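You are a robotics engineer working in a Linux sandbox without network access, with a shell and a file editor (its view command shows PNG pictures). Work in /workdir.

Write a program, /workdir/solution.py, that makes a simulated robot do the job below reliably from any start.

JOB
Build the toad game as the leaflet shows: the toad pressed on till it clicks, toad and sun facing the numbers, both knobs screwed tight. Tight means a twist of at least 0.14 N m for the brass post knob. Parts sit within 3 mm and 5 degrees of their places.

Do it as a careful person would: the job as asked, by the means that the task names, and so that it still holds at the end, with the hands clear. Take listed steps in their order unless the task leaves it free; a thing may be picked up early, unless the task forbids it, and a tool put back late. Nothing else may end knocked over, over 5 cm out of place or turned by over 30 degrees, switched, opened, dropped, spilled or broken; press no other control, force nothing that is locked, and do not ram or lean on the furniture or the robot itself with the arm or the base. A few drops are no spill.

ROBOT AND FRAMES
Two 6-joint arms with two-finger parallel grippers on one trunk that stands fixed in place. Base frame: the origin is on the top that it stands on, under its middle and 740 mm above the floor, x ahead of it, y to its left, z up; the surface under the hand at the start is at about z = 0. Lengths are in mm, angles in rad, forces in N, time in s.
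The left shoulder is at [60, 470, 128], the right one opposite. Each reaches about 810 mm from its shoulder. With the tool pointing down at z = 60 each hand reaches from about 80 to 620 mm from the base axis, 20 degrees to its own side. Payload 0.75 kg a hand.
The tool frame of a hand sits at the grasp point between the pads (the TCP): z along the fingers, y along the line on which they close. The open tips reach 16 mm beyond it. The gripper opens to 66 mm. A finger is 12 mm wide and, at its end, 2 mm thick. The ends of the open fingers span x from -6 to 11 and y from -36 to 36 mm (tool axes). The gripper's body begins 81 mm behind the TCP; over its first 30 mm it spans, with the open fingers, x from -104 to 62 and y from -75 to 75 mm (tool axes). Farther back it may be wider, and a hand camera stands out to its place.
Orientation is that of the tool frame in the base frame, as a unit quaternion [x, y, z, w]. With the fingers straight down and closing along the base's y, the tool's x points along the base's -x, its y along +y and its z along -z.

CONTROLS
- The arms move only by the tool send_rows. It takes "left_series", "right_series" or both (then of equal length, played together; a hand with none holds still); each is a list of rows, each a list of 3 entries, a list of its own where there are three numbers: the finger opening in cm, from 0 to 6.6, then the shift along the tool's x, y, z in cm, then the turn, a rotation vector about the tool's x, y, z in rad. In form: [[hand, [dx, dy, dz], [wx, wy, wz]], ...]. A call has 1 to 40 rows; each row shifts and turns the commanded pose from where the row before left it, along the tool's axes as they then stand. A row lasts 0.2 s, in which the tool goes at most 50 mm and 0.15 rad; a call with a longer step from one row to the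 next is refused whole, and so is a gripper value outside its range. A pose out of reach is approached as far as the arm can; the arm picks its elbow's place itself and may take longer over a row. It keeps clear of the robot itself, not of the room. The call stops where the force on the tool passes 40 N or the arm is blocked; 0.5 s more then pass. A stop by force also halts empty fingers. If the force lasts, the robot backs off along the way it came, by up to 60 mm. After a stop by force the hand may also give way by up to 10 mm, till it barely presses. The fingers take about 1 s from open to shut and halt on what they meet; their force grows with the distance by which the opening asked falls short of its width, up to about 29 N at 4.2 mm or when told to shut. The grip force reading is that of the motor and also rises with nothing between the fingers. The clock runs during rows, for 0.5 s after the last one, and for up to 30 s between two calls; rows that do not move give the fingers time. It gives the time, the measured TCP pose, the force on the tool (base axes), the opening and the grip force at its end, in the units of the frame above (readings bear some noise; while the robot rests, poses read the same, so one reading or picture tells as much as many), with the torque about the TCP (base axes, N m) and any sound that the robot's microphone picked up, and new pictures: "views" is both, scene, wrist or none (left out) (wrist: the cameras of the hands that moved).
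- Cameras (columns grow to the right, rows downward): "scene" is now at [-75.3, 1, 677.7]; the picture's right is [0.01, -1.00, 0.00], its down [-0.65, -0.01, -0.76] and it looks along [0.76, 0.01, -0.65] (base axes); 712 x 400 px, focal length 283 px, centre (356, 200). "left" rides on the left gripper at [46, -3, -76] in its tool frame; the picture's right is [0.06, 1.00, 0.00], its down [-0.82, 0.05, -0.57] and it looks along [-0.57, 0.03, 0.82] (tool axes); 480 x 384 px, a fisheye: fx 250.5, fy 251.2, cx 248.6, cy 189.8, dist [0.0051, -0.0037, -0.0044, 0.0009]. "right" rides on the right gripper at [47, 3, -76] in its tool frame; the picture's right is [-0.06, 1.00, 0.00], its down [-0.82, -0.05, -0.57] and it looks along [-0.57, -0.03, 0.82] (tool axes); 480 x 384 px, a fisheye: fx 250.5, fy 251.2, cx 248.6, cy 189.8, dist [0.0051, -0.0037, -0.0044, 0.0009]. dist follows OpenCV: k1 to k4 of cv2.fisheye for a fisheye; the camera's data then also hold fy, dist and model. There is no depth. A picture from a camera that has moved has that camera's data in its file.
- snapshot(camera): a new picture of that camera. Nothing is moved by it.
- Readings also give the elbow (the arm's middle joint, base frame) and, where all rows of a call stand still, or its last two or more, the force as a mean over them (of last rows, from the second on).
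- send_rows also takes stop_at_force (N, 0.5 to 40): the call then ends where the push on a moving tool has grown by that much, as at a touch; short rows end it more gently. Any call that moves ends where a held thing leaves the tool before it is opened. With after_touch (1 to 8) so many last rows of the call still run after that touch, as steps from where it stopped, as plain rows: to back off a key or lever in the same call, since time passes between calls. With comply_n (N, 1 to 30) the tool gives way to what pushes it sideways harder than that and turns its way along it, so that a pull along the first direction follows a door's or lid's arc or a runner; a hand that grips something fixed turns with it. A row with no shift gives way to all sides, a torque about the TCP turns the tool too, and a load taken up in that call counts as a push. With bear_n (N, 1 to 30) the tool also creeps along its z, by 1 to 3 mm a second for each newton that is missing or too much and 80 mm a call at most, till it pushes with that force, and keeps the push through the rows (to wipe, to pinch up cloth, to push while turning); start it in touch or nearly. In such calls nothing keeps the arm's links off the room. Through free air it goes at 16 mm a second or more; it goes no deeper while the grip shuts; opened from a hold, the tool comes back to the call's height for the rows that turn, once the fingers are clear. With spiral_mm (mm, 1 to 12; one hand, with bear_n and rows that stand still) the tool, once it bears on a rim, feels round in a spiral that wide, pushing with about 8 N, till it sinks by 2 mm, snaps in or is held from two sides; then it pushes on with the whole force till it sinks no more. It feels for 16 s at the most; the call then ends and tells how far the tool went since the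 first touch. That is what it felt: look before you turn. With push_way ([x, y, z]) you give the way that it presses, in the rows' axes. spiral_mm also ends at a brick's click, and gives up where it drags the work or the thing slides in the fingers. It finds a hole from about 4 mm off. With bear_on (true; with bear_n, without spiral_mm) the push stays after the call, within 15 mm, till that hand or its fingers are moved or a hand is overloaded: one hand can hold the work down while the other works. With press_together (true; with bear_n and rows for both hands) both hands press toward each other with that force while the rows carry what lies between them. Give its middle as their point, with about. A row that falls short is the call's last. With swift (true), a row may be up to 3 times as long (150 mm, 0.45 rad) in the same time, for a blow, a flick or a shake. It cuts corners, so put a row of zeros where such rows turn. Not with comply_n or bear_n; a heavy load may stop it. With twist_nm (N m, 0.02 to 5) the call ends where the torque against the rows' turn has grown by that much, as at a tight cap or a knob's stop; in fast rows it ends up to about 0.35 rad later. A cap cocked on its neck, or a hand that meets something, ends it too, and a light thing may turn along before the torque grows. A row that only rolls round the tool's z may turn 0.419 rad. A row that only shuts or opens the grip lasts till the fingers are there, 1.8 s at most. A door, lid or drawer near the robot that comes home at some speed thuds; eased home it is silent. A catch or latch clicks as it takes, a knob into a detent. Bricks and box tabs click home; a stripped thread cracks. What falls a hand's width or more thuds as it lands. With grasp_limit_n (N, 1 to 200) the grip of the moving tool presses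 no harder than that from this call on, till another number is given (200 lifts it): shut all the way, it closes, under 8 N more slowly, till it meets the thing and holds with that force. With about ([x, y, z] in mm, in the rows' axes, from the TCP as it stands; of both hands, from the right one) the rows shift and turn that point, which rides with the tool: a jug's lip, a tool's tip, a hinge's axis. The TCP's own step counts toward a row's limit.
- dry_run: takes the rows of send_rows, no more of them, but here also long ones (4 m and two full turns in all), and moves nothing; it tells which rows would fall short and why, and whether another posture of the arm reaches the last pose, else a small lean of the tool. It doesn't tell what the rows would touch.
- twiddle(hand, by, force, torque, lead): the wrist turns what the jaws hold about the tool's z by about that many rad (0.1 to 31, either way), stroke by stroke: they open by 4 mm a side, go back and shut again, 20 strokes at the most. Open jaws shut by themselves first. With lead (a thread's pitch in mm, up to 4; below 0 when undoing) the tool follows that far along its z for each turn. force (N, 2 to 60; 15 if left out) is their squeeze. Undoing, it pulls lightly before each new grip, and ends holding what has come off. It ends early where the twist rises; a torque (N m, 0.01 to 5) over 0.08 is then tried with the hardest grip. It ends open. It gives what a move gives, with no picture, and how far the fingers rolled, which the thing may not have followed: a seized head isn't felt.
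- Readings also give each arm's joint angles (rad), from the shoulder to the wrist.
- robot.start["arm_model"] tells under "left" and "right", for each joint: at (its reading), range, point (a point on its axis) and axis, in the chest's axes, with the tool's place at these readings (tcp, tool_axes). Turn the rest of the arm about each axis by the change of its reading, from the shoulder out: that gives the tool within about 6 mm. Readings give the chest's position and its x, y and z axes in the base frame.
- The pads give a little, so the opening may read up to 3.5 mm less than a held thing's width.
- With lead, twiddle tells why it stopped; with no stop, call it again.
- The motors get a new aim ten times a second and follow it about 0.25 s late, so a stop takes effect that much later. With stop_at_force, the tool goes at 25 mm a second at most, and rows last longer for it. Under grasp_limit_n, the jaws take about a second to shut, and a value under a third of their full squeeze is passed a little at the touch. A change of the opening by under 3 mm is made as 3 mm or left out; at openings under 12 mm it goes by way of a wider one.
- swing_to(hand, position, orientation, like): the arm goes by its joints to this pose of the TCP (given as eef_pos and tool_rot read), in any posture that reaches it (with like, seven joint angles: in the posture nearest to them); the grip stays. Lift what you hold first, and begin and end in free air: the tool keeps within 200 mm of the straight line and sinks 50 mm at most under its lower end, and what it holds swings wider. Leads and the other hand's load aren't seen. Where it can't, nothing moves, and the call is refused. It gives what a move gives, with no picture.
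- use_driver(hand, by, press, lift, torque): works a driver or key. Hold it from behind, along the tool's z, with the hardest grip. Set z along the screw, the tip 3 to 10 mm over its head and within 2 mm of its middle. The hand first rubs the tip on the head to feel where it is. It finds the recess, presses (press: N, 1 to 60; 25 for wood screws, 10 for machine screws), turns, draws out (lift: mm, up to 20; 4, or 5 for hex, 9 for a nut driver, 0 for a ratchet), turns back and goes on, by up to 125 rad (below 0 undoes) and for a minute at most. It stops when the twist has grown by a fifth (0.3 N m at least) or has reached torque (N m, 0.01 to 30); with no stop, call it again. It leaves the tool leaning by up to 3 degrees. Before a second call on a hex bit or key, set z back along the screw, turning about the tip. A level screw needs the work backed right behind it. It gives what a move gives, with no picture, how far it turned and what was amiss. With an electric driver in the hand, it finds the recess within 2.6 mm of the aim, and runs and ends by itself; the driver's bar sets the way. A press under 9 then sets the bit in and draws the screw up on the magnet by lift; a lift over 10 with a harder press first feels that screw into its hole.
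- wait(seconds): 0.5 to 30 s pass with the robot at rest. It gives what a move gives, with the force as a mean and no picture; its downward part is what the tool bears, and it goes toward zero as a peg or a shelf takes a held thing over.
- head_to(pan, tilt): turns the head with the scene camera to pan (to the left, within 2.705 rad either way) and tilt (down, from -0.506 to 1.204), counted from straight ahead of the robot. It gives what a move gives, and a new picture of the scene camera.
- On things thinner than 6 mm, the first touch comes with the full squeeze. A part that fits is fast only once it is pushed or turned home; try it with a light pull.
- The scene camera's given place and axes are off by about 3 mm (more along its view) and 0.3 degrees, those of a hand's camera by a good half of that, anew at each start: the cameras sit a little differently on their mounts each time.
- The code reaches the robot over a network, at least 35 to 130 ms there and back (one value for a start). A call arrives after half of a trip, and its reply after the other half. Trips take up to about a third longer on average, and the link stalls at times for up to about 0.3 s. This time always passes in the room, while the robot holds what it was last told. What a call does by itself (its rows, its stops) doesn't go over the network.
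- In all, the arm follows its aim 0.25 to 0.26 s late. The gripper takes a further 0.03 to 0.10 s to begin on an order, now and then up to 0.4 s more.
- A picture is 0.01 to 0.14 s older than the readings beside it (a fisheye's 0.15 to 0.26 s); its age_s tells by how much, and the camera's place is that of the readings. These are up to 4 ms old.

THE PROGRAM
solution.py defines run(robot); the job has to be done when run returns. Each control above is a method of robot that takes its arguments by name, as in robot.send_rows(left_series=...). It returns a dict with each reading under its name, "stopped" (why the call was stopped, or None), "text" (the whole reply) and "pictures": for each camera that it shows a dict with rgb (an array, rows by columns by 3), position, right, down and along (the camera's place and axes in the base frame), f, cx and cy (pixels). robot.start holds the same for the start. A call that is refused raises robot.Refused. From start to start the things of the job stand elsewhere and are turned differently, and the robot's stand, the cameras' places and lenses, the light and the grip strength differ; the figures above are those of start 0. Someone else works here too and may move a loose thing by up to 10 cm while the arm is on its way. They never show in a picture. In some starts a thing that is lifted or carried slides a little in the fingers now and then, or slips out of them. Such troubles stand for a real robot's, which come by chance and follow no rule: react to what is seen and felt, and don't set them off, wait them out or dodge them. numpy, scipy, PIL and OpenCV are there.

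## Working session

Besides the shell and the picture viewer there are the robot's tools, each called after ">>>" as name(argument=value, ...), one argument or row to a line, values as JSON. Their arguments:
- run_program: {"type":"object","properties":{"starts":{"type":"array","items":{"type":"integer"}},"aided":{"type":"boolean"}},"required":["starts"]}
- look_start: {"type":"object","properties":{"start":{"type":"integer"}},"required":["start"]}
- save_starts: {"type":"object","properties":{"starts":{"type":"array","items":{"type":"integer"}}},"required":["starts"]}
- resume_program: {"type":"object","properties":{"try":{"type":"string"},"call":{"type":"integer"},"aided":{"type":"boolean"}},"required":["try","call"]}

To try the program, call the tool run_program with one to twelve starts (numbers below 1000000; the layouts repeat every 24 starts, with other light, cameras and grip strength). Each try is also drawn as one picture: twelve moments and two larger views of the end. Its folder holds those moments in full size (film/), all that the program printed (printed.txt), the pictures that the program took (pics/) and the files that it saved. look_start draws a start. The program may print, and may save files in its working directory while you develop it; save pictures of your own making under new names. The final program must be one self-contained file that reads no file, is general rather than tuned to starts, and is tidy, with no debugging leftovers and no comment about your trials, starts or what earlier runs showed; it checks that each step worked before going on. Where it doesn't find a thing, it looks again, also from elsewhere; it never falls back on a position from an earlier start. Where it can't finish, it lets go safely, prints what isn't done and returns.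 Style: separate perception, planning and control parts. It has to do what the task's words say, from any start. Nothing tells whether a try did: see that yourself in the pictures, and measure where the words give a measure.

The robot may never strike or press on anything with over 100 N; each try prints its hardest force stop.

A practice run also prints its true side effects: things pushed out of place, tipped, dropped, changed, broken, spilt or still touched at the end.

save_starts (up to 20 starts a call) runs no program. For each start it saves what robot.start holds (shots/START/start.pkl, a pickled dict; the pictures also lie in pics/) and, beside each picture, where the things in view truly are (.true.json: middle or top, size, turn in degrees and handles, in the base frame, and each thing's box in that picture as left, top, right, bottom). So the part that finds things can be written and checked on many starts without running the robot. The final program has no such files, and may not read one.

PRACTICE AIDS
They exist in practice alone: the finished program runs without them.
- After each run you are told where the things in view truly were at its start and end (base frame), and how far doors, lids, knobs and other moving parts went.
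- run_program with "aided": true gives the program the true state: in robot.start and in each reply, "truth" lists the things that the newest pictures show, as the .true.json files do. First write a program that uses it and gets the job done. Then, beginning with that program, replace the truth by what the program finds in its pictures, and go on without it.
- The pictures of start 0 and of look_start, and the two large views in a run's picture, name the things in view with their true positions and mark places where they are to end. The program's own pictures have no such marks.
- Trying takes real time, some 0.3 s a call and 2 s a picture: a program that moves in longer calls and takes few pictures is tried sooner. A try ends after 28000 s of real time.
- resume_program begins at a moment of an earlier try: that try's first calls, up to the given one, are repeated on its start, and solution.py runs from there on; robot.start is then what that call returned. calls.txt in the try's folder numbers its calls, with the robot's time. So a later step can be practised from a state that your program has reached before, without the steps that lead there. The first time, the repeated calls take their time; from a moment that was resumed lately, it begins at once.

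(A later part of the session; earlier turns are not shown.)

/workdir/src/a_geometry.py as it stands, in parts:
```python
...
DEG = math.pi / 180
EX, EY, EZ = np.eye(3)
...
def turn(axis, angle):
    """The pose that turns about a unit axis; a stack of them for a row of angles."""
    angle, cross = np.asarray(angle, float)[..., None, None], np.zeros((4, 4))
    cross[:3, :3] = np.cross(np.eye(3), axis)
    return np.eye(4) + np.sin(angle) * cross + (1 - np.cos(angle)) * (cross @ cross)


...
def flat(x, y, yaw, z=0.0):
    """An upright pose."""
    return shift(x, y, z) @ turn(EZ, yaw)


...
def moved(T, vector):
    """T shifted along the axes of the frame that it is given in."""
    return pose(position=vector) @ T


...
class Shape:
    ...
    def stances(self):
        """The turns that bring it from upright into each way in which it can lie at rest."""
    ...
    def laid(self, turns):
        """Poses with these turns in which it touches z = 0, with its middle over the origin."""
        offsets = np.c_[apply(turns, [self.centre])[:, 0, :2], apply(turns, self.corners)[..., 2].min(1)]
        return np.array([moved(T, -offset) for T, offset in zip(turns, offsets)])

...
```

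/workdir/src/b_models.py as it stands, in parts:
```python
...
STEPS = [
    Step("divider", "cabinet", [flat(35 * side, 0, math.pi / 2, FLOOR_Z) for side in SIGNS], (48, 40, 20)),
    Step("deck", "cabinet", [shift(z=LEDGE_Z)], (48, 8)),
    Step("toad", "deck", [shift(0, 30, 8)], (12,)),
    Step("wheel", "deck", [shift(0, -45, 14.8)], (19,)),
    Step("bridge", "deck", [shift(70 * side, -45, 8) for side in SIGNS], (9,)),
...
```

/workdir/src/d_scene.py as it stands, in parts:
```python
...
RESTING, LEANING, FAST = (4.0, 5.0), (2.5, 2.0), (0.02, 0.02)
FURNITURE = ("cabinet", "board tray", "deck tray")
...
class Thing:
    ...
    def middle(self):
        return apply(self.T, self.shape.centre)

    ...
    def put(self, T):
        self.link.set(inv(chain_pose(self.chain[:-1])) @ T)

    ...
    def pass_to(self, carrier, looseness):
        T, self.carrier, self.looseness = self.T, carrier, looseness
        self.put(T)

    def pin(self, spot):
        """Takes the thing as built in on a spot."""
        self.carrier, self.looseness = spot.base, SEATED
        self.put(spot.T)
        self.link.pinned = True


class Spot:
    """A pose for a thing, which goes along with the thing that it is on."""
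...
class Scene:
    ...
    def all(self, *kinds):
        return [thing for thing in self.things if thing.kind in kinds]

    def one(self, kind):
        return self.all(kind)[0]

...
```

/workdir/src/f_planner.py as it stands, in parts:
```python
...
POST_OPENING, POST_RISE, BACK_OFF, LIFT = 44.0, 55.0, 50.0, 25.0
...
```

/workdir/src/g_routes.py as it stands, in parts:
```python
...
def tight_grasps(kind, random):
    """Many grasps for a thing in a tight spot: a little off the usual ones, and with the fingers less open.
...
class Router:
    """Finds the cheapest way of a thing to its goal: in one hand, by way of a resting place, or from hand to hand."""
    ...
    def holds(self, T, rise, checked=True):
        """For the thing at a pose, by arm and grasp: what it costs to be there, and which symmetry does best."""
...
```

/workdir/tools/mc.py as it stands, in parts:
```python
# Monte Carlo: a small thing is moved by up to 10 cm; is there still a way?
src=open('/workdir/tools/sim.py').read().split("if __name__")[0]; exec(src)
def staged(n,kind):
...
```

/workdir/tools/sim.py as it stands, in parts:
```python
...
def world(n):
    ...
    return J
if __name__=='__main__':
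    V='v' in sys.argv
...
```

```bash
cd /workdir; cat src/b_models.py; cat runs/066_start1012/printed.txt; ls runs/066_start1012 | head; ls runs/066_start1012/pics | tail -5; tail -5 runs/066_start1012/calls.txt
```

```text
# =============================================================================
# MODELS: each thing stands on z = 0 of its own frame; the game's front is -y
# =============================================================================
SIGNS = (1, -1)
HALF_TURN = turn(EZ, math.pi)
FLOOR_Z, LEDGE_Z, WALL_Z, POST_Z, STUD_Z = 10.0, 58.0, 66.0, 106.0, 117.0
TRAY_Z, RIM_Z, DECK_REST_Z, WHEEL_HUB_Z = 5.0, 12.0, 23.0, 10.8
POSTS = [np.array([122.0 * a, 98.0 * b]) for a in SIGNS for b in SIGNS]
RACKS = {"sun board": (122,), "side board": (76, 30), "divider": (-16, -62)}


def cabinet_shape():
    def wood(xs, ys, zs, side=1):
        return box(np.multiply(xs, side), ys, zs, "wood")

    solids = [wood((-100, 100), (-78, 78), (0, FLOOR_Z)), wood((-134, 134), (86.2, 110), (0, WALL_Z)),
              wood((-110.2, 110.2), (78, 86.2), (0, LEDGE_Z)), wood((-110.2, 110.2), (-110, -78), (0, 30)),
              wood((-110.2, 110.2), (-110, -86.2), (LEDGE_Z, WALL_Z))]
    upper = (WALL_Z, POST_Z)
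    for side in SIGNS:
        solids += [wood(*ranges, side) for ranges in (
            ((110.2, 134), (-110, 86.2), (0, WALL_Z)), ((100, 110.2), (-86.2, 78), (0, LEDGE_Z)),
            ((110.2, 118.5), (86.2, 95.6), upper), ((125.5, 134), (86.2, 94), upper),
            ((117, 134), (94, 110), upper), ((110.2, 117), (102.6, 110), upper),
            ((110.2, 118.5), (-94, -86.2), upper), ((125.5, 134), (-94, -86.2), upper), ((110.2, 134), (-110, -94), upper))]
        for rib in ((26, 30.6), (39.6, 44)):
            solids += [wood(rib, (68.4, 78), (FLOOR_Z, 50), side), wood(rib, (-78, -68.4), (FLOOR_Z, 30), side)]
        solids.append(lathe([(2.8, POST_Z), (2.8, STUD_Z - 1.5), (1.8, STUD_Z - 0.5)], "brass", shift(124.6 * side, 101), sides=12))
    return Shape(solids, 2.5)


def deck_shape():
    peg = [(a * half, 30 + b * half, z) for a in SIGNS for b in SIGNS for half, z in ((7, 8), (7, 18.2), (5.7, 19.8))]
    solids = [box((-109, 109), (-85, 85), (0, 8), "green"), Solid(peg, "brass")]
    for side in SIGNS:
        solids += [lathe([(2.9, 8), (2.9, 15.8), (1.9, 17)], "brass", shift(x * side, -45), sides=12) for x in (44, 96)]
        xs = (21.5 * side, 25.5 * side)
        solids.append(box(xs, (-54, -36), (8, 23.2), "brass"))
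        prong = ((3.1, 23.2), (9, 23.2), (9, 33.8), (5.9, 33.8), (3.1, 28.5))
        solids += [Solid([(x, y * half - 45, z) for x in xs for y, z in prong], "brass") for half in SIGNS]
    holes = [(70 * a, 45 * b, 15.8, 0, 8) for a in SIGNS for b in SIGNS] + [(0, -45, 17.7, 0, 8)]
    return Shape(solids, 2.0, holes)


def board_shape(length, heights, colour, dome=None, prints=(), faces=(-3, 3)):
    """A board as it shows, which is a little less than its size, for its edges are rounded."""
    solids, height = [box((-length / 2, length / 2), faces, heights, colour), *prints], heights[1]
    for angles in np.linspace(0, math.pi / 2, 13)[np.add.outer((0, 4, 8), range(5))] if dome else ():
        outline = [(side * dome[0] * math.cos(a), height + dome[1] * math.sin(a)) for a in angles for side in SIGNS]
        solids.append(prism(outline, faces, colour))
    return Shape(solids, 2.0, symmetries=() if prints else [HALF_TURN])


def toad_shape():
    def lump(radii, centre, pitch_deg=0, colour="brass"):
        return ellipsoid(radii, colour, shift(*centre) @ turn(EX, pitch_deg * DEG))

    solids = [lathe([(22.6, 0), (22.6, 15.7)], "brass", sides=32), lump((17.4, 21.6, 13.6), (0, 3.1, 28.9), -34),
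              lump((15.6, 12.7, 5.8), (0, -15, 47.2), -29), lump((14.4, 9.1, 4.8), (0, -19.8, 33.9), 19),
              lump((12, 8.9, 4.9), (0, -17, 41.4), colour="dark")]
    for side in SIGNS:
        solids += [lump((5.9, 12.2, 6.4), (16.9 * side, 7, 19.9)), lump((4.5, 4.5, 10.4), (11.7 * side, -12.8, 22)),
                   lump((4.3, 3.9, 4.2), (9.7 * side, -10.7, 52.2))]
    return Shape(solids, 2.0)


def wheel_shape():
    hub = shift(z=WHEEL_HUB_Z)
    solids = [lathe([(2.2, -31), (2.2, 31)], "chrome", hub @ turn(EY, math.pi / 2), sides=12)]
    solids += [box((-18.9, 18.9), (-13.9, 13.9), (-1.4, 1.4), "yellow", place=hub @ turn(EX, side * math.pi / 4)) for side in SIGNS]
    rolls = combos(hub, turns(EX, 90), inv(hub), turns(EZ, 180))
    return Shape(solids, 1.5, symmetries=rolls[1:], marks=[(24 * side, 0, WHEEL_HUB_Z) for side in SIGNS])


def bridge_shape():
    solids = [lathe([(7.35, 0), (7.35, 12.8)], "chrome", shift(26 * side), sides=16) for side in SIGNS]
    angles = np.linspace(0, math.pi, 17)
    for a, b in zip(angles, angles[1:]):
        outline = [((27.6 + k) * math.cos(t), 12.1 + (22.9 + k) * math.sin(t)) for t in (a, b) for k in (-1.6, 1.6)]
        solids.append(prism(outline, (-5.9, 5.9), "chrome"))
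    return Shape(solids, 1.5, symmetries=[HALF_TURN])


def knob_shape():
    dome = [(12.6 * math.cos(a), 12.1 + 6.6 * math.sin(a)) for a in np.linspace(0, 1.35, 5)]
    solids = [lathe([(12.9, 2.5), (12.9, 12.1)], "brass"), lathe(dome, "brass"), lathe([(9.4, 0), (9.4, 2.5)], "brass")]
    return Shape(solids, 1.5, symmetries=turns(EZ, 15)[1:], marks=[(0, 0, 0), (0, 0, 9)])


def tray_shape(extras):
    def outline(inset):
        return [(a * 116 + (14 - inset) * math.cos(t), b * 136 + (14 - inset) * math.sin(t))
                for k, (a, b) in enumerate(((1, 1), (-1, 1), (-1, -1), (1, -1))) for t in (k + np.linspace(0, 1, 3)) * math.pi / 2]

    outer, inner = outline(0), outline(3)
    solids = [Solid([(x, y, z) for x, y in inner for z in (0, TRAY_Z)], "grey", edges=False)]
    for k in range(len(outer)):
        solids.append(Solid([(*rim[j], z) for rim in (outer, inner) for j in (k - 1, k) for z in (0, RIM_Z)], "grey"))
    return Shape(solids + extras, 4.0)


def leaflet_shape():
    panel = shift(0, -92, 2) @ turn(EX, -29.6 * DEG)
    solids = [box((-210, 210), (-96, 96), (0, 1.5), "paper"), box((-210, 210), (-1, 1), (0, 302), "paper", place=panel)]
    for side in SIGNS:
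        strut = [(126 * side + t, y, z) for t in SIGNS for y, z in ((-88, 1.5), (84, 1.5), (28, 208))]
        solids.append(Solid(apply(inv(panel), strut), "paper", panel))
    return Shape(solids, 6.0)


def finger_solids(opening):
    """Both fingers in the tool frame."""
    def inner(z):
        return 0.089 * (16 - z)

    ends = ((-1.6, 16, 1.85), (8.3, 16, 1.85), (22.8, -56, 26.5), (-26, -56, 16))
    blade = [(x, inner(z) + t, z) for x, z, thickness in ends for t in (0, thickness)]
    lobe = [(17.5 + x, inner(z - 51) + t, z - 51) for x, z in ring(9.3, 12) for t in (0, 18)]
    root = [(x, y, z) for x in (-19, 18) for z in (-80, -58) for y in (inner(z), 25)]
    return [Solid(np.add(corners, (0, opening / 2, 0)) * (1, side, 1), "dark", edges=corners is blade)
            for corners in (blade, lobe, root) for side in SIGNS]


@functools.cache
def hand_shape(opening):
    body = [((-22, 28), (-72, 72), (-112, -80)), ((-30, 24), (-30, 30), (-225, -112)), ((-104, -30), (-23, 23), (-148, -104))]
    return Shape(finger_solids(opening) + [box(*ranges, "dark", edges=False) for ranges in body], 3.0)


SUN = lathe([(18.5, 3.1), (18.5, 3.15)], "yellow", shift(z=57.5) @ turn(EX, math.pi / 2))
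LUGS = [box((54 * a, 66 * a), (y + 3.6 * b, y + 9.6 * b), (TRAY_Z, 19), "pale")
        for ys in RACKS.values() for y in ys for a in SIGNS for b in SIGNS]
BARS = [box((30 * side, 40 * side), (-25, 125), (TRAY_Z, DECK_REST_Z), "pale") for side in SIGNS]
SHAPES = {
    "cabinet": cabinet_shape(), "deck": deck_shape(), "toad": toad_shape(), "wheel": wheel_shape(),
    "bridge": bridge_shape(), "knob": knob_shape(), "leaflet": leaflet_shape(),
    "divider": board_shape(153.6, (0.6, 46), "pale"), "side board": board_shape(185, (1.5, 39.2), "red", (50, 14)),
    "sun board": board_shape(232, (0.7, 39.6), "cream", (72, 66), [SUN], (-3.1, 3.1)),
    "board tray": tray_shape(LUGS), "deck tray": tray_shape(BARS),
}
SHAPES["full board tray"] = tray_shape([Solid(solid.corners, solid.colour, shift(0, y, TRAY_Z)) for kind, ys in RACKS.items()
                                        for y in ys for solid in SHAPES[kind].solids if solid is not SUN])

# The leaflet's steps in their order: the part, what it goes on, its places there, and the heights over them at which it may catch.
Step = collections.namedtuple("Step", "kind base places lips")
STEPS = [
    Step("divider", "cabinet", [flat(35 * side, 0, math.pi / 2, FLOOR_Z) for side in SIGNS], (48, 40, 20)),
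    Step("deck", "cabinet", [shift(z=LEDGE_Z)], (48, 8)),
    Step("toad", "deck", [shift(0, 30, 8)], (12,)),
    Step("wheel", "deck", [shift(0, -45, 14.8)], (19,)),
    Step("bridge", "deck", [shift(70 * side, -45, 8) for side in SIGNS], (9,)),
    Step("sun board", "cabinet", [shift(0, 99.1, WALL_Z)], (40,)),
    Step("side board", "cabinet", [flat(122 * side, 0, math.pi / 2, WALL_Z) for side in SIGNS], (40,)),
    Step("knob", "cabinet", [shift(124.6 * side, 101, POST_Z) for side in SIGNS], (12,)),
]

# The room round the head's post, out of which the robot would steer an arm by itself.
TRUNK_SHAPE = Shape([box((-150, 90), (-250, 250), (0, 900), "dark", edges=False)], 200)
UPPER_ARM_SHAPE = Shape([box((-24, 24), (-24, 24), (0, 300), "dark", edges=False), box((-30, 90), (-42, 42), (265, 335), "dark", edges=False)], 30)
FOREARM_SHAPE = Shape([box((-half, half), (-half, half), zs, "dark", edges=False) for half, zs in ((38, (0, 80)), (24, (80, 190)), (38, (190, 330)))], 30)
OPEN, PAD = 66.0, np.array([3.0, 0.0, 8.0])
UPPER_ARM, FOREARM, HAND = (60.0, 0.0, 300.0), 300.0, 199.7
JOINT_AXES = (EZ, EY, EY, EZ, EY, EZ)
JOINT_LOW = np.array([-2.9, -1.7, 0.6, -2.9, 0.2, -2.92])
JOINT_HIGH = np.array([2.9, 1.15, 2.95, 2.9, 2.1, 2.92])
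JOINT_WEIGHT = np.array([550.0, 500.0, 400.0, 200.0, 220.0, 110.0])


class Linkage:
    """The kinematics of one arm; all methods take stacks of joint vectors or poses too."""

    def __init__(self, shoulder):
        self.shoulder = np.asarray(shoulder, float)
        mirror = -np.sign(shoulder[1])
        self.signs = np.array([mirror, 1, 1, mirror, 1, mirror])
        self.lengths = [pose(position=p) for p in (shoulder, 0 * EZ, UPPER_ARM, FOREARM * EZ, 0 * EZ, 0 * EZ)]

    def frames(self, q):
        T, frames = np.eye(4), []
        for k, axis in enumerate(JOINT_AXES):
            T = T @ self.lengths[k] @ turn(axis, self.signs[k] * q[..., k])
            frames.append(T)
        return frames + [T @ shift(z=HAND)]

    def tool(self, q):
        return self.frames(q)[-1]

    @staticmethod
    def outreach(q):
        """How far the wrist stands out from the shoulder's upright axis."""
        return UPPER_ARM[0] * np.cos(q[..., 1]) + UPPER_ARM[2] * np.sin(q[..., 1]) + FOREARM * np.sin(q[..., 1] + q[..., 2])

    def joints(self, T, limited=True):
        """The elbow-up joint angles for tool poses; nan where there are none."""
        R = T[..., :3, :3]
        wrist = T[..., :3, 3] - HAND * R[..., 2] - self.shoulder
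        upper, knee = norm(UPPER_ARM), math.atan2(UPPER_ARM[0], UPPER_ARM[2])
        cosine = (np.sum(wrist ** 2, axis=-1) - upper ** 2 - FOREARM ** 2) / (2 * upper * FOREARM)
        bend = np.arccos(np.clip(cosine, -1, 1))
        heading = np.arctan2(wrist[..., 1], wrist[..., 0])
        lean = (np.arctan2(np.hypot(wrist[..., 0], wrist[..., 1]), wrist[..., 2])
                - np.arctan2(FOREARM * np.sin(bend), upper + FOREARM * np.cos(bend)))
        M = (turn(EY, -lean - bend) @ turn(EZ, -heading))[..., :3, :3] @ R
        q = self.signs * np.stack([heading, lean - knee, bend + knee, np.arctan2(M[..., 1, 2], M[..., 0, 2]),
                                   np.arccos(np.clip(M[..., 2, 2], -1, 1)), np.arctan2(M[..., 2, 1], -M[..., 2, 0])], axis=-1)
        if limited:
            q[np.any((q < JOINT_LOW) | (q > JOINT_HIGH), axis=-1)] = np.nan
        return q
Built in: divider.
Built in: divider.
Built in: deck.
Trouble: the toad sits askew in the hand.
The toad has clicked.
Built in: toad.
Built in: wheel.
Built in: bridge.
Trouble: the bridge slipped out of the left hand.
Trouble: the bridge lies where no hand gets at it.
Trouble: the bridge lies where no hand gets at it.
Trouble: the bridge lies where no hand gets at it.
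Trouble: the bridge lies where no hand gets at it.
Trouble: the bridge lies where no hand gets at it.
Trouble: the bridge lies where no hand gets at it.
Trouble: the bridge lies where no hand gets at it.
Trouble: the bridge lies where no hand gets at it.
Trouble: the bridge lies where no hand gets at it.
Stopped: there were too many troubles with one step.
Not done: 1 x bridge, 1 x sun board, 2 x side board, 2 x knob.
calls.txt
film
film.png
pics
printed.txt
solution.py
897_scene.png
900_left.json
900_left.png
903_left.json
903_left.png
854 1255.4 s snapshot
855 1262.6 s send_rows
856 1263.6 s wait
857 1263.7 s snapshot
858 1276.6 s send_rows
```

```bash
cd /workdir; cat src/d_scene.py | sed -n 1,374p
```

```text
# How far a fit may move a thing: mm along and degrees about its own axes.
FLAT = ((30, 30, 0.02), (0.01, 0.01, 15))
SETTLED = ((2.5, 2.5, 0.02), (0.01, 0.01, 1.5))
STEADY = ((1.2, 1.2, 0.02), (0.01, 0.01, 0.45))
SEATED = ((0.5, 0.5, 0.15), (0.15, 0.15, 0.25))
THREADED = ((0.15, 0.15, 1.5), 0.02)
RESTING, LEANING, FAST = (4.0, 5.0), (2.5, 2.0), (0.02, 0.02)
FURNITURE = ("cabinet", "board tray", "deck tray")
SMALL = ("toad", "wheel", "bridge", "knob")
# Ranges of x and y: the table, and where each small thing is looked for first.
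TABLE = np.array([(120.0, 760.0), (-600.0, 600.0)])
HAUNTS = {"bridge": ((500, 740), (130, 520)), **dict.fromkeys(("toad", "wheel", "knob"), ((420, 720), (-550, -110)))}


@functools.cache
def lies_of(kind, fallen):
    """The poses in which a thing may lie on a spot: upright, or in any way."""
    shape = SHAPES[kind]
    stances = turns(EX, 15, -90, 90) if kind in RACKS else np.eye(4) if kind == "deck" else shape.stances()
    stances = stances if fallen or kind == "bridge" else np.eye(4)
    yaws = np.eye(4) if kind == "knob" and not fallen else turns(EZ, 10 if kind in SMALL else 5)
    return combos(slide(EZ, (0, DECK_REST_Z - TRAY_Z) if kind == "deck" else 0), shape.laid(combos(yaws, stances)))


class Grip:
    """What carries a held thing: the pads of a hand, between which it may slide and turn a little; a board only in their plane."""

    def __init__(self, arm):
        self.arm, self.link, self.width, self.troubles = arm, Link(shift(*PAD)), arm.opening, 0
        self.play = ((2.5, 0.5, 2.5), (1.2, 4.0, 1.2))

    def square_up(self, thing):
        """Lays a board that is pinched by its faces flat against the pads."""
        T = shift(*-PAD) @ thing.in_hand
        if thing.kind in RACKS and abs(T[1, 1]) > 0.8:
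            T = pose(rotation(np.cross(T[:3, 1] * np.sign(T[1, 1]), EY))) @ T
            self.link.set(shift(*PAD))
            thing.link.set(moved(T, -T[1, 3] * EY))
            self.play = ((2.5, 0.8, 2.5), (0.3, 4.0, 0.3))

    def renew(self):
        """From now on the thing may sit otherwise in the fingers than earlier views show it."""
        self.link = copy.copy(self.link)

    @property
    def chain(self):
        return self.arm.chain + [self.link]

    @property
    def free(self):
        return {self.link: self.play, **self.arm.free}


class Thing:
    """A thing of the job; its link leads from what carries it: the base, another thing or a grip."""

    def __init__(self, kind, T=np.eye(4), carrier=None):
        self.kind, self.shape = kind, SHAPES[kind]
        self.link, self.carrier, self.failed_grasps = Link(T), carrier, []
        self.looseness = STEADY if kind == "cabinet" else SETTLED

    @property
    def chain(self):
        return ([] if self.carrier is None else self.carrier.chain) + [self.link]

    @property
    def T(self):
        return chain_pose(self.chain)

    @property
    def middle(self):
        return apply(self.T, self.shape.centre)

    @property
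    def free(self):
        return {self.link: self.looseness, **({} if self.carrier is None else self.carrier.free)}

    @property
    def held(self):
        return isinstance(self.carrier, Grip)

    @property
    def in_hand(self):
        """The pose of a held thing in the tool's frame."""
        return self.carrier.link.T @ self.link.T

    def as_now(self):
        """The thing as a picture shows it: if it is held, a twin that stays behind when the arm moves on."""
        if not self.held:
            return self
        twin = copy.copy(self)
        twin.carrier = copy.copy(self.carrier)
        twin.carrier.arm = copy.copy(self.carrier.arm)
        return twin

    def put(self, T):
        self.link.set(inv(chain_pose(self.chain[:-1])) @ T)

    def stand_for(self, T):
        """Takes such a side of a symmetric thing for its top that a pose meant for it is upright; returns that pose."""
        S = min(self.shape.symmetries, key=lambda S: round(tilt_of(T @ S), 3))
        self.put(self.T @ S)
        return T @ S

    def pass_to(self, carrier, looseness):
        T, self.carrier, self.looseness = self.T, carrier, looseness
        self.put(T)

    def pin(self, spot):
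        """Takes the thing as built in on a spot."""
        self.carrier, self.looseness = spot.base, SEATED
        self.put(spot.T)
        self.link.pinned = True


class Spot:
    """A pose for a thing, which goes along with the thing that it is on."""

    def __init__(self, base, T):
        self.base, self.place = base, T if base is None else inv(base.T) @ T

    @property
    def T(self):
        return self.place if self.base is None else self.base.T @ self.place

    def tool(self, thing, height, aside=np.zeros(3)):
        """The tool's pose that has a held thing at a height over this pose."""
        return moved(self.T @ shift(*aside), height * EZ) @ inv(thing.in_hand)

    def misses(self, thing):
        """Where a thing's marks are, counted from where they should be."""
        marks = thing.shape.marks
        return min((apply(inv(self.T) @ thing.T @ S, marks) - marks for S in thing.shape.symmetries), key=norm)

    def seats(self, thing):
        """Whether a thing sits here; the toad and a knob do so before they are made fast."""
        return bool(np.all(np.abs(self.misses(thing)) < {"knob": (6, 6, 12), "toad": (3.5, 3.5, 4.5)}.get(thing.kind, (3.5, 3.5, 3))))


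def merit(evidence):
    edges, colours = evidence
    return edges + 0.6 * colours


def grid_poses(xs, ys, step):
    return combos(slide(EX, span(*xs, step)), slide(EY, span(*ys, step)))


class Scene:
    """What is known of the things on the table."""

    def __init__(self):
        self.things = []

    def all(self, *kinds):
        return [thing for thing in self.things if thing.kind in kinds]

    def one(self, kind):
        return self.all(kind)[0]

    def forget(self, thing):
        """Takes a thing as lost; its pose stays that at which it was last."""
        thing.pass_to(None, RESTING)
        self.things = [other for other in self.things if other is not thing]

    def balance(self, view):
        """Takes the colour of the bare table as the picture's white, if enough of it shows."""
        points = grid_poses((100, 690), (-560, 560), 16)[:, :3, 3] + 0.5 * EZ
        colours = lookup(view.picture.rgb, view.pixels(points[view.in_sight(points)])).astype(float) + 2
        red, blue = np.log(colours[:, 0] / colours[:, 1]), np.log(colours[:, 2] / colours[:, 1])
        colours = colours[(np.abs(red - 0.11) < 0.14) & (np.abs(blue + 0.22) < 0.14) & (colours[:, 1] > 80)]
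        if len(colours) >= 25:
            view.picture.white = np.median(colours / colours[:, 1:2], axis=0) * np.percentile(colours[:, 1], 60)

    @staticmethod
    def evidence(views, thing):
        """How well the views bear out a thing's pose: the shares of its edges and of its colours."""
        matches = [EdgeMatch(view, thing) for view in views]
        for match in matches:
            match.seek(2)
        shares, areas = np.transpose([view.colour_share(thing) for view in views])
        plain = thing.kind in ("leaflet", "board tray", "deck tray")
        bore = np.sign(sum(view.bore_shows(thing) for view in views)) if thing.kind == "knob" else 0
        return support(matches), 1.0 if plain else shares @ areas / (areas.sum() + 5) * (1 + 0.7 * bore)

    def locate(self, thing, views, poses, looseness=FLAT, keep=4, least_shown=0.0, **options):
        """Puts a thing at the best of many poses (base frame) at which enough of it shows; returns the evidence for it."""
        for view in views:
            view.items = view.others(thing) + [thing.as_now()]
        trials = []
        for T in best_poses(views, thing, poses, keep, **options):
            thing.put(T)
            fit([(view, thing) for view in views], {thing.link: looseness}, COARSE_FIT[1:])
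            thing.link.accept(looseness)
            shown = not least_shown or any(view.share_shown(thing) > least_shown for view in views)
            alone = all(norm(other.middle - thing.middle) > 12 for other in self.all(thing.kind) if other is not thing)
            trials.append((self.evidence(views, thing) if shown and alone else (0, 0), thing.link.home))
        evidence, T = max(trials, key=lambda trial: merit(trial[0]))
        thing.link.set(T)
        return evidence

    def find_in_hand(self, thing, views):
        """Finds a thing that may have slid or turned in the fingers: a little, by much, or also out of their plane."""
        start = thing.link.T
        trials = [(self.evidence(views, thing)[0] + 0.08, start)]
        for mm, deg, step, twist in ((12, 30, 3, 0), (30, 90, 3, 0), (9, 30, 6, 42))[:2 + (thing.kind in SMALL)]:
            spins = turns(EZ, 7 * deg / 30, -deg, deg) if thing.kind == "toad" and not twist else np.eye(4)
            slides = combos(slide(EX, span(-mm, mm, 3)), slide(EZ, span(-mm, mm, 3)), turns(EY, step, -deg, deg),
                            turns(EX, 7, -twist, twist), turns(EZ, 14, -twist, twist))
            edges, _ = self.locate(thing, views, combos(chain_pose(thing.carrier.chain), slides, start, spins), (1.5, 2.0))
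            trials.append((edges, thing.link.T))
            if max(trial[0] for trial in trials) > 0.66:
                break
        best = max(trials, key=lambda trial: trial[0])[1]
        thing.link.set(best)
        if best is not start:
            thing.carrier.square_up(thing)

    def find_close_by(self, thing, views):
        """Finds a small thing that may lie a little otherwise than thought, or on another of its sides."""
        shape, middle, start = thing.shape, thing.middle, thing.T
        near = combos(grid_poses((-15, 15), (-15, 15), 3), start, shift(*shape.centre), turns(EZ, 6, -18, 18), shift(*-shape.centre))
        spots = combos(grid_poses((-18, 18), (-18, 18), 3), shift(*middle[:2], self.ground(middle[None])[0][0]))
        trials = [(merit(self.evidence(views, thing)) + 0.04, start)]
        trials.append((merit(self.locate(thing, views, near, RESTING)), thing.T))
        for stance in shape.stances():
            poses = combos(spots, shape.laid(combos(turns(EZ, 10), stance)))
            trials.append((merit(self.locate(thing, views, poses, RESTING, keep=2, least_shown=0.45)) - 0.04, thing.T))
        best = max(trials, key=lambda trial: trial[0])[1]
        thing.put(best)
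        if best is not start:
            self.set_down(thing)

    def find_near(self, thing, view):
        """Finds a large thing again that may have been moved: a little, or else by much; returns whether it was found."""
        start = thing.T
        for mm, deg, step in ((30, 15, 6), (130, 70, 8)):
            if self.locate(thing, [view], combos(start, grid_poses((-mm, mm), (-mm, mm), step), turns(EZ, step / 2, -deg, deg)))[0] > 0.55:
                return True
        thing.put(start)
        return False

    def ground(self, points):
        """The height of the flat surface that lies on top at each point, and the thing that it belongs to."""
        heights, owners = np.zeros(len(points)), np.full(len(points), None)
        for thing in self.all(*FURNITURE, "deck"):
            local, slab = apply(inv(thing.T), points), thing.shape.solids[0].corners
            top = thing.T[2, 3] + slab[:, 2].max()
            over = np.all(np.abs(local[:, :2]) < slab[:, :2].max(0), axis=1) & (heights < top) & (not thing.held)
            heights[over], owners[over] = top, thing
        return heights, owners

    def spots(self, xs, ys, step):
        """Points of the ground within a rectangle on which nothing known stands, and the leaflet does not lie."""
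        points = grid_poses(xs, ys, step)[:, :3, 3]
        points[:, 2] = self.ground(points)[0]
        for thing in self.things:
            height, room = (0, 18) if thing.kind == "leaflet" else (9, 2)
            points = points[thing.shape.depth(apply(inv(thing.T), points + height * EZ)) > room]
        return points

    def perches(self, thing):
        """Poses off the ground in which a lost thing may be: about where it was last, or in or on its places."""
        step, centre = next(step for step in STEPS if step.kind == thing.kind), thing.shape.centre
        seeds = np.vstack([thing.T[None], combos(self.one(step.base).T, step.places, slide(EZ, span(0, step.lips[0], 4)))])
        return combos(grid_poses((-12, 12), (-12, 12), 6), seeds, shift(*centre), turns(EX, 8, -24, 24), turns(EY, 6, -18, 18),
                      turns(EZ, 6, -12, 12), shift(*-centre))

    def search(self, thing, views, spots, fallen):
        """Looks for a thing at many spots, in each way that it may lie; if it is found, it joins the scene."""
        colour = collections.Counter(thing.shape.skin_colour).most_common(1)[0][0]
        middles, hints, last = spots + min(thing.shape.centre[2], 12) * EZ, np.zeros(len(spots)), thing.T
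        for view in views:
            near = cv2.dilate(view.picture.colour_map(colour), np.ones((25, 25) if thing.kind == "bridge" else (7, 7), np.uint8))
            hints += lookup(near, view.pixels(middles)) * view.in_sight(middles)
        lies = lies_of(thing.kind, fallen)
        spots = spots[np.argsort(-hints)[:min(np.sum(hints > 0.4), 600000 // len(lies))]]
        searches = [(combos([pose(position=spot) for spot in spots], lies), dict(keep=20, cell=60))][:len(spots)]
        trials = []
        for poses, options in searches + ([(self.perches(thing), dict(keep=8))] if fallen else []):
            edges, colours = self.locate(thing, views, poses, RESTING, least_shown=0.45, **options)
            trials += [(merit((edges, colours)), thing.T)] if edges > 0.62 and colours > 0.45 else []
        thing.put(max(trials, key=lambda trial: trial[0])[1] if trials else last)
        if trials:
            if thing.kind == "bridge" or fallen and thing.kind in SMALL:
                self.find_close_by(thing, views)
            self.set_down(thing)
            self.things.append(thing)
        for view in views:
            view.items = view.others(thing) + ([thing] if trials else [])
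        return bool(trials)

    def set_down(self, thing):
        """Lets a thing rest on what lies under it: quite flat, if it nearly is."""
        thing.put(min(thing.T @ thing.shape.symmetries, key=tilt_of))
        heights, owners = self.ground(thing.middle[None])
        level = tilt_of(thing.T) < 3 * DEG and abs(thing.T[2, 3] - heights[0]) < 2.5
        if level:
            thing.put(flat(*thing.T[:2, 3], yaw_of(thing.T), heights[0]))
        thing.pass_to(owners[0], SETTLED if level else LEANING)

    def find_large_things(self, view):
        """Finds the cabinet, the deck, the trays and the leaflet in a view of the whole table."""
        def find(kind, *factors):
            thing = Thing(kind)
            edges, colours = self.locate(thing, [view], combos(*factors), keep=6)
            if edges < 0.55 or colours < 0.35:
                raise Trouble(f"the {kind} was not found")
            self.things.append(thing)
            return thing

        self.things = []
        find("cabinet", grid_poses((380, 640), (-160, 160), 9), turns(EZ, 5))
        deck = find("deck", grid_poses((360, 600), (-450, -150), 8), turns(EZ, 5), shift(z=DECK_REST_Z))
        tray = find("deck tray", deck.T, grid_poses((-12, 12), (-68, -32), 4), turns(EZ, 2, -6, 6), shift(z=-DECK_REST_Z))
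        deck.pass_to(tray, SETTLED)
        find("leaflet", grid_poses((130, 260), (-220, 220), 7), turns(EZ, 3, 60, 120))
        tray = find("full board tray", grid_poses((420, 600), (180, 440), 7), turns(EZ, 4, 40, 140))
        tray.kind, tray.shape = "board tray", SHAPES["board tray"]
        boards = [Thing(kind, shift(0, y, TRAY_Z), tray) for kind, ys in RACKS.items() for y in ys]
        self.things += boards
        view.items += boards

    @staticmethod
    def orient(view, landmark, link, reach_deg):
        """Turns a link of the view's camera, which may be off by some degrees, till a landmark fits."""
        camera, start, trials = view.T, link.T, []
        pan, roll = span(-reach_deg, reach_deg, 0.6) * DEG, span(-reach_deg, reach_deg, 1.5) * DEG
        poses = combos(camera, turn(EX, pan), turn(EY, pan), turn(EZ, roll), inv(camera) @ landmark.T)
        before = chain_pose(view.chain[:view.chain.index(link)])
        for T in best_poses([view], landmark, poses, keep=4, blur=2.2):
            link.T = inv(before) @ landmark.T @ inv(T) @ before @ start
            trials.append((support(fit([(view, landmark)], {link: (15, reach_deg)}, COARSE_FIT)), link.T))
            link.T = start
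        quality, link.T = max(trials, key=lambda trial: trial[0])
        return quality

    def align(self, view, link):
        """Shifts a link of the view's camera, which may be off by a centimetre, till the thing that shows most fits, with all on it."""
        groups, extents = collections.defaultdict(list), collections.Counter()
        for _, thing in self.sightings([view]):
            if not thing.held:
                groups[thing.chain[0]].append((view, thing))
                extents[thing.chain[0]] += view.edges(thing)[1].sum()
        if max(extents.values(), default=0) < 600:
            return
        offsets, trials = [*7 * np.eye(3), *-7 * np.eye(3), *itertools.product((4.5, -4.5), repeat=3)], []
        for link.T in [link.T, np.eye(4), *(shift(*offset) for offset in offsets)]:
            trials.append((support(fit(groups[max(extents, key=extents.get)], view.free, COARSE_FIT)) + 0.04 * (not trials), link.T))
            if trials[-1][0] > 0.83:
                break
        link.T = max(trials, key=lambda trial: trial[0])[1]

    def sightings(self, views, reach=520):
        """The pairs of a view and a thing that lies near enough before its camera."""
        pairs = []
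        for view in views:
            for thing in (item for item in view.items if isinstance(item, Thing) and item.kind != "leaflet"):
                local = apply(inv(view.T), thing.middle)
                near = view.picture.lens is None or norm(local) < min(reach, 12 * thing.shape.radius)
                if near and local[2] > -thing.shape.radius:
                    pairs.append((view, thing))
        return pairs

    def refine(self, views, spreads=FINE_FIT, loose=()):
        """Fits the cameras and the things in sight to the views; `loose` frees more links, or frees them more."""
        sightings, free = self.sightings(views), {}
        for owner in [*views, *(thing for _, thing in sightings)]:
            free.update(owner.free)
        matches = fit(sightings, {**free, **dict(loose)}, spreads)
        for _, thing in sightings:
            for link, looseness in thing.free.items():
                link.accept(looseness)
        return matches
```

```bash
cd /workdir; cat src/h_station.py
```

```text
# =============================================================================
# CONTROL: the arms and cameras
# =============================================================================
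class Arm:
    """One arm: its readings, what is believed of its true pose, and what it holds.

    The true pose follows from the read joint angles, their constant errors, and a drift that holds
    near the posture in which it was last seen. Postures are true joint angles.
    """
    # In rad: for each 100 mm of the hand's lever about a joint, and the least friction.
    SAG, DRAG, FRICTION = 1e-3 * np.array([(0, 4.1, 2.0, 9.0, 4.0, 0), (0, 2.6, 2.0, 0, 0, 0), (2.6, 4.0, 3.0, 2.0, 2.2, 2.5)])
    DRIFT_MM, DRIFT_DEG, DRIFT_REACH, DRIFT_SHARED = 2.0, 0.5, 350.0, 45.0

    def __init__(self, side, start):
        self.side = side
        self.linkage = Linkage(np.add(start["chest position"], start["arm_model"][side]["point"][1]))
        self.errors = [Link(np.eye(4)) for _ in JOINT_AXES]
        self.picture, self.commanded, self.adrift = Picture(start["pictures"][side]), self.reported(start), True
        self.nominal_mount = inv(self.commanded) @ self.picture.reported
        self.mount, self.drift = Link(self.nominal_mount), Link(np.eye(4))
        self.bias, self.ways = np.zeros(6), np.zeros(6)
        self.read, self.drift_origin, self.anchor = np.zeros(6), np.zeros(6), (np.zeros(6), np.eye(4))
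        self.asked, self.load, self.tare, self._blinds = OPEN, None, np.eye(4), {}
        self.note(start)
        self.sight_fingers()

    def sight_fingers(self):
        """Finds the camera's true place on the hand from the fingers' edges in its picture."""
        fingers = Item(Shape(finger_solids(self.opening), 1.5), [])
        matches = fit([(View(self.picture, [self.mount], [fingers]), fingers)], {self.mount: (2.5, 0.2)}, (11, 8, 5.6, *COARSE_FIT))
        self.mount.set(self.mount.T if support(matches) > 0.55 else self.nominal_mount)

    def reported(self, reply):
        return pose(Rotation.from_quat(reply[self.side + "_tool_rot"]).as_matrix(), reply[self.side + "_eef_pos"])

    def note(self, reply):
        self.opening, self.force = reply[self.side + "_grip_width"], np.array(reply[self.side + "_force"])
        self.reading = self.reported(reply)
        self.twist = -self.reading[:3, 2] @ reply[self.side + "_ft_torque"]
        self.note_pose(self.reading @ self.tare)

    def note_picture(self, picture):
        """The camera's place is given more finely than the tool's, so later readings are counted from it."""
        self.tare = inv(self.reading) @ picture.reported @ inv(self.nominal_mount)
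        self.note_pose(self.reading @ self.tare)

    def note_pose(self, T):
        read = self.linkage.joints(T, limited=False)
        if joint_distance(read, self.read) < 0.15:
            return
        drift, self.read = self.drift_at(read + self.offsets), read
        if joint_distance(self.posture, self.drift_origin) > self.DRIFT_SHARED:
            self.drift, self.drift_origin = Link(drift), self.posture
        joints = [Link(length @ turn(axis, angle)) for length, axis, angle in zip(self.linkage.lengths, JOINT_AXES, self.linkage.signs * read)]
        self.chain = [*itertools.chain(*zip(joints, self.errors)), Link(shift(z=HAND)), self.drift]

    @property
    def offsets(self):
        return self.linkage.signs * [rotvec(link.T) @ axis for link, axis in zip(self.errors, JOINT_AXES)]

    @property
    def posture(self):
        return self.read + self.offsets

    @property
    def T(self):
        return chain_pose(self.chain)

    def _kept(self, posture):
        return math.exp(-(joint_distance(posture, self.anchor[0]) / self.DRIFT_REACH) ** 2)

    def drift_at(self, posture):
        if self.drift.covariance.any():
            self.anchor = (self.posture, self.drift.T)
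        return blend(np.eye(4), self.anchor[1], self._kept(posture))

    @property
    def free(self):
        doubt = math.sqrt(1 - 0.85 * self._kept(self.posture) ** 2) if not self.drift.covariance.any() else 1.0
        return {self.drift: (self.DRIFT_MM * doubt, self.DRIFT_DEG * doubt)}

    def posture_for(self, T):
        """The posture that brings the tool truly to a pose."""
        rough = self.linkage.joints(T, limited=False)
        return self.linkage.joints(T @ inv(self.drift_at(rough)), limited=False)

    def miss(self, T):
        """How far the pads are from where a pose of the tool has them; or the foot of a load, whose height counts less."""
        if self.load is None:
            return max(norm(apply(self.T, PAD) - apply(T, PAD)), 60 * gap_between(self.T, T)[1])
        marks = apply(self.load.in_hand, self.load.shape.marks)
        return np.abs((apply(self.T, marks) - apply(T, marks)) * (1, 1, 0.35)).max()

    def figure(self, without=()):
        opening = max(self.opening, self.asked)
        if self.load is None or self.load in without:
            return Figure(self.linkage, opening)
        return Figure(self.linkage, opening, self.load.shape, self.load.in_hand)

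    def items(self):
        hand = hand_shape(2 * round(self.opening / 2))
        return [Item(UPPER_ARM_SHAPE, self.chain[:4]), Item(FOREARM_SHAPE, self.chain[:6]), Item(hand, self.chain)]

    def blind(self):
        """Where the fingers stand in the picture of the hand's camera."""
        key = round(self.opening)
        if key not in self._blinds:
            fingers = Item(Shape(finger_solids(key), 8.0), [])
            depth = View(self.picture, [self.mount]).depth_map([fingers], step=2)
            self._blinds[key] = cv2.dilate(np.isfinite(depth).astype(np.uint8), np.ones((9, 9), np.uint8))
        return self._blinds[key]

    def lags(self, postures):
        """How far gravity draws each joint beyond its command, and how far friction holds it back."""
        frames = self.linkage.frames(postures)
        hand = frames[5][..., :3, 3] + 70 * frames[5][..., :3, 2]
        levers = self.linkage.signs * np.stack([np.sum(np.cross(EZ, hand - T[..., :3, 3]) * (T[..., :3, :3] @ axis), axis=-1)
                                                for T, axis in zip(frames, JOINT_AXES)], axis=-1) / 100
        return self.SAG * levers + self.bias, np.maximum(self.DRAG * np.abs(levers), self.FRICTION)

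    @property
    def slack(self):
        """The joint angles to command so that the arm stays where it is without strain."""
        return self.read - self.lags(self.read)[0]

    def commands(self, postures):
        """The poses to command so that the joints, which lag by their friction, pass through these postures."""
        lag = self.read - self.linkage.joints(self.commanded, limited=False)
        rest, self.ways, course = self.read, np.zeros(6), []
        for goal, sag, friction in zip(postures - self.offsets, *self.lags(postures)):
            moving = np.abs(goal - rest) * JOINT_WEIGHT > 0.15
            self.ways = np.where(moving, np.sign(goal - rest), self.ways)
            lag = np.where(moving, sag - self.ways * friction, lag)
            rest = np.where(moving, goal, rest)
            course.append(rest - lag)
        return self.linkage.tool(np.array(course))

    def learn(self, goal):
        """Corrects the joints' lags by how far a free move has missed its goal."""
        self.bias = self.bias + 0.25 * np.clip(self.posture - goal, -0.012, 0.012) * np.abs(self.ways)

    def unlearn(self):
        """Keeps only so much of that correction as holds in any posture."""
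        self.bias = np.clip(self.bias, -0.006, 0.006)


def eased(effort):
    """The shares of a move that are done after each row, for a move that would take so many rows at full pace."""
    count = max(1, math.floor(effort))
    while True:
        k = np.arange(count)
        speeds = np.minimum(1, np.minimum(k + 1, count - k) / 3)
        if speeds.sum() >= effort:
            return np.cumsum(speeds) / speeds.sum()
        count += 1


class Station:
    """The robot: it plays motions and takes views."""
    MM_PER_RAD, CALM_S, BLOCKED_MM = 290.0, 0.5, 4.0

    def __init__(self, robot, scene):
        self.robot, self.scene = robot, scene
        self.arms = [Arm(side, robot.start) for side in ("left", "right")]
        self.head, self.whites, self.swaying, self.sounds = Link(np.eye(4)), {}, False, ""

    def order(self, control, **arguments):
        """Calls a control of the robot and notes its readings."""
        try:
            reply = getattr(self.robot, control)(**arguments)
        except self.robot.Refused as refusal:
            raise Trouble(f"the robot refused {control}: {refusal}") from None
        self.swaying = True
        self.sounds += "".join(line for line in reply["text"].splitlines() if line.startswith("heard"))
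        for arm in self.arms:
            arm.note(reply)
        return reply

    def check_loads(self):
        """Notices when the fingers have lost what they held."""
        for arm in self.arms:
            thing = arm.load
            if thing is not None and thing.held and thing.carrier.arm is arm and arm.opening < 0.4 * thing.carrier.width:
                self.scene.forget(thing)
                arm.load = None
                raise Trouble(f"the {thing.kind} slipped out of the {arm.side} hand")

    def look(self, arm=None):
        """A view through a hand's camera, or through the scene camera."""
        camera = "scene" if arm is None else arm.side
        if self.swaying or any(other.load for other in self.arms):
            self.order("wait", seconds=self.CALM_S)
            self.swaying = False
            self.check_loads()
        picture = Picture(self.robot.snapshot(camera=camera)["pictures"][camera])
        if arm is not None:
            arm.note_picture(picture)
        items = [thing.as_now() for thing in self.scene.things]
        items += [item for other in self.arms if other is not arm for item in other.items()]
        if arm is None:
            view = View(picture, [Link(picture.reported), Link(self.head.T)], items)
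            view.free = {view.chain[1]: (1.0, 0.1)}
        else:
            view = View(picture, arm.chain + [arm.mount], items, arm.blind(), arm.free)
            if not arm.drift.covariance.any():
                self.scene.align(view, arm.drift)
        picture.white = self.whites.get(camera, picture.white)
        self.scene.balance(view)
        self.whites[camera] = picture.white
        return view

    def play(self, courses, **options):
        """Commands the arms through poses, one a row if they are near enough; returns why they stopped short, if they did."""
        def steps(arm, poses):
            return np.round([step_between(A, B) for A, B in zip([arm.commanded, *poses], poses)], 9)

        def rows_needed(step):
            return int(max(norm(step[:3]) / 49, norm(step[3:]) / (0.147 if step[:5].any() else 0.415))) + 1

        counts = np.max([[rows_needed(step) for step in steps(arm, course)] for arm, course in courses.items()], axis=0)
        series = {arm: steps(arm, [blend(A, B, (k + 1) / count) for A, B, count in zip([arm.commanded, *course], course, counts)
                                   for k in range(count)]) for arm, course in courses.items()}
        for first in range(0, counts.sum(), 40):
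            rows = {arm.side + "_series": [[arm.asked / 10, (step[:3] / 10).tolist(), step[3:].tolist()] for step in rows[first:first + 40]]
                    for arm, rows in series.items()}
            reply = self.order("send_rows", **rows, **options)
            if reply["stopped"]:
                break
        for arm, course in courses.items():
            arm.commanded, arm.adrift = (arm.reported(reply), True) if reply["stopped"] else (course[-1], arm.adrift)
        self.check_loads()
        return reply["stopped"]

    def roll(self, arm, angle, pace, **options):
        """Turns a hand about its own axis, at a pace in rad a row; returns why it stopped short, if it did."""
        angles = np.linspace(0, angle, math.ceil(abs(angle) / pace) + 1)[1:]
        return self.play({arm: arm.commanded @ turn(EZ, angles)}, **options)

    def swing(self, arm, T):
        """Commands an arm by its joints to a near pose, which it follows more exactly than a row."""
        like = np.insert(arm.linkage.joints(T, limited=False), 2, 0)
        reply = self.order("swing_to", hand=arm.side, position=T[:3, 3].tolist(), like=like.tolist(),
                           orientation=Rotation.from_matrix(T[:3, :3]).as_quat().tolist())
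        arm.commanded, arm.adrift = (arm.reported(reply), True) if reply["stopped"] else (T, False)
        return reply["stopped"]

    def creep(self, courses):
        """Like play, but one pose after the other by the joints, as far as the robot allows that."""
        for arm, course in courses.items():
            for T in course:
                try:
                    stopped = self.swing(arm, T)
                except Trouble:
                    stopped = self.play({arm: [T]})
                self.check_loads()
                if stopped:
                    return stopped
        return None

    def recentre(self, arm):
        """Makes the commanded pose known again, at one in which the arm stays without strain."""
        arm.adrift = False
        self.swing(arm, arm.linkage.tool(arm.slack))

    def follow(self, paths, pace=32.0, free=True, exact=False):
        """Moves the arms along closely spaced postures, at a pace in mm a row; returns why they stopped short."""
        efforts = []
        for arm, path in paths.items():
            tools = arm.linkage.tool(path)
            angles = Rotation.from_matrix((inv(tools[:-1]) @ tools[1:])[:, :3, :3]).magnitude()
            efforts += [np.linalg.norm(np.diff(tools[:, :3, 3], axis=0), axis=1), angles * self.MM_PER_RAD]
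        marks = np.r_[0, np.cumsum(np.max(efforts, axis=0) + 1e-6)] / pace
        times = eased(marks[-1]) * marks[-1]
        courses = {arm: arm.commands(np.array([np.interp(times, marks, joint) for joint in path.T]).T) for arm, path in paths.items()}
        stopped = self.creep(courses) if exact else self.play(courses)
        for arm, path in paths.items() if free and not stopped else ():
            arm.learn(path[-1])
        return stopped

    def line(self, arm, T):
        """Postures along which the tool goes straight from where it is to a pose."""
        distance, angle = gap_between(arm.T, T)
        start, goal = arm.linkage.tool(arm.posture), arm.linkage.tool(arm.posture_for(T))
        shares = np.linspace(0, 1, 2 + int(max(distance, angle * self.MM_PER_RAD) / 5))
        return arm.linkage.joints(np.array([blend(start, goal, share) for share in shares]), limited=False)

    def settle(self, arm, T, tolerance, tries):
        """Brings the tool straight to a pose, and corrects till it is there; returns by how much it misses."""
        for _ in range(tries):
            if arm.miss(T) < tolerance:
                break
            if self.follow({arm: self.line(arm, T)}, pace=16.0, exact=gap_between(arm.T, T)[0] < 7):
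                raise Trouble(f"the {arm.side} hand met something")
        if arm.miss(T) > self.BLOCKED_MM:
            arm.unlearn()
        return arm.miss(T)

    def relax(self, arm):
        """Takes the strain off a hand that presses on something, without moving it."""
        if arm.adrift:
            self.recentre(arm)
        else:
            self.play({arm: [arm.linkage.tool(arm.slack)]})

    def bear(self, arm, force, rows=10, **options):
        """Pushes straight down with a force."""
        self.play({arm: [arm.commanded] * rows}, bear_n=force, push_way=(-arm.T[2, :3]).tolist(), **options)
        arm.adrift = True

    def set_fingers(self, arms, opening):
        for arm in arms:
            arm.asked = opening
        self.play({arm: [arm.commanded] for arm in arms})
```

```bash
cd /workdir; cat > /tmp/fall1.py <<'E'
import sys; sys.argv=['x']
exec(open('/workdir/tools/sim.py').read().replace("if __name__=='__main__':","if False:"))
J,R=world(4); sc=J.scene; cab=sc.one('cabinet'); cab.put(flat(440,58,math.pi/2))
builtins.print([(t.kind,P(t.T)) for t in sc.all(*FURNITURE,'leaflet')])
for st in STEPS[:4]:
    for t,p in zip(sc.all(st.kind),st.places): t.pin(Spot(sc.one(st.base),sc.one(st.base).T@p))
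b=sc.all('bridge')[0]
builtins.print([P(s) for s in b.shape.stances()])
for s in b.shape.stances():
  for yaw in (-88,92):
    T=b.shape.laid((turn(EZ,yaw*DEG)@s)[None])[0]
    b.pass_to(None,RESTING); b.put(T); b.put(moved(b.T,np.r_[(606,36)-b.middle[:2],0]))
    r=Router(J.planner,b); c,_=r.holds(b.T,LIFT,False); c2,_=r.holds(b.T,LIFT)
    t0=time.time(); r=Router(J.planner,b,tight_grasps('bridge',J.planner.random)); c3,_=r.holds(b.T,LIFT,False); c4,_=r.holds(b.T,LIFT)
    builtins.print(P(b.T),np.round(b.middle),'reach',np.isfinite(c).sum(1),'free',np.isfinite(c2).sum(1),'tight',np.isfinite(c3).sum(1),np.isfinite(c4).sum(1),'%.1f s'%(time.time()-t0))
E
python3 /tmp/fall1.py; grep -n "truth\|bridge" runs/066_start1012/printed.txt | head -3; python3 - <<'E'
import cv2
im=cv2.imread('/workdir/runs/066_start1012/film.png'); print(im.shape)
E
ls runs/066_start1012/film; ls runs/066_start1012/pics | grep png | sed -n '190,260p' | tr '\n' ' '
```

```text
[('cabinet', '(440.0 58.0 0.0 | 0.0 0.0 90.0)'), ('leaflet', '(195.0 38.0 0.0 | 0.0 0.0 79.0)'), ('deck tray', '(520.0 -245.0 0.0 | 0.0 0.0 90.0)'), ('board tray', '(520.0 355.0 0.0 | 0.0 0.0 90.0)')]
['(0.0 0.0 0.0 | 0.0 0.0 0.0)', '(0.0 0.0 0.0 | -93.5 0.0 -0.0)', '(0.0 0.0 0.0 | -180.0 -4.7 180.0)']
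(606.0 36.0 0.0 | 0.0 0.0 -88.0) [606.  36.  18.] reach [23  5] free [0 0] tight [720 182] [1 0] 0.4 s
(606.0 36.0 0.0 | 0.0 0.0 92.0) [606.  36.  18.] reach [23  5] free [0 0] tight [726 197] [2 0] 0.4 s
(587.7 35.4 8.1 | -93.5 0.0 -88.0) [606.  36.   7.] reach [27 11] free [0 0] tight [798 372] [0 0] 0.5 s
(624.3 36.6 8.1 | -93.5 0.0 92.0) [606.  36.   7.] reach [13  4] free [0 0] tight [531 171] [0 0] 0.3 s
(606.1 34.5 36.5 | -180.0 -4.7 92.0) [606.  36.  18.] reach [16  8] free [0 0] tight [552 234] [14  0] 0.4 s
(605.9 37.5 36.5 | -180.0 -4.7 -88.0) [606.  36.  18.] reach [27  2] free [0 0] tight [760 161] [1 0] 0.4 s
8:Built in: bridge.
9:Trouble: the bridge slipped out of the left hand.
10:Trouble: the bridge lies where no hand gets at it.
(1000, 1280, 3)
00_0s.png
01_51s.png
02_148s.png
03_237s.png
04_332s.png
05_498s.png
06_709s.png
07_797s.png
08_972s.png
09_1112s.png
10_1185s.png
11_1277s.png
779_right.png 787_left.png 789_right.png 797_left.png 799_right.png 806_left.png 808_right.png 816_left.png 817_right.png 818_scene.png 822_left.png 825_left.png 833_left.png 840_scene.png 844_left.png 847_left.png 848_scene.png 851_left.png 854_left.png 855_scene.png 858_left.png 861_left.png 862_scene.png 865_left.png 868_left.png 869_scene.png 872_left.png 875_left.png 876_scene.png 879_left.png 882_left.png 883_scene.png 886_left.png 889_left.png 890_scene.png 893_left.png 896_left.png 897_scene.png 900_left.png 903_left.png 
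```

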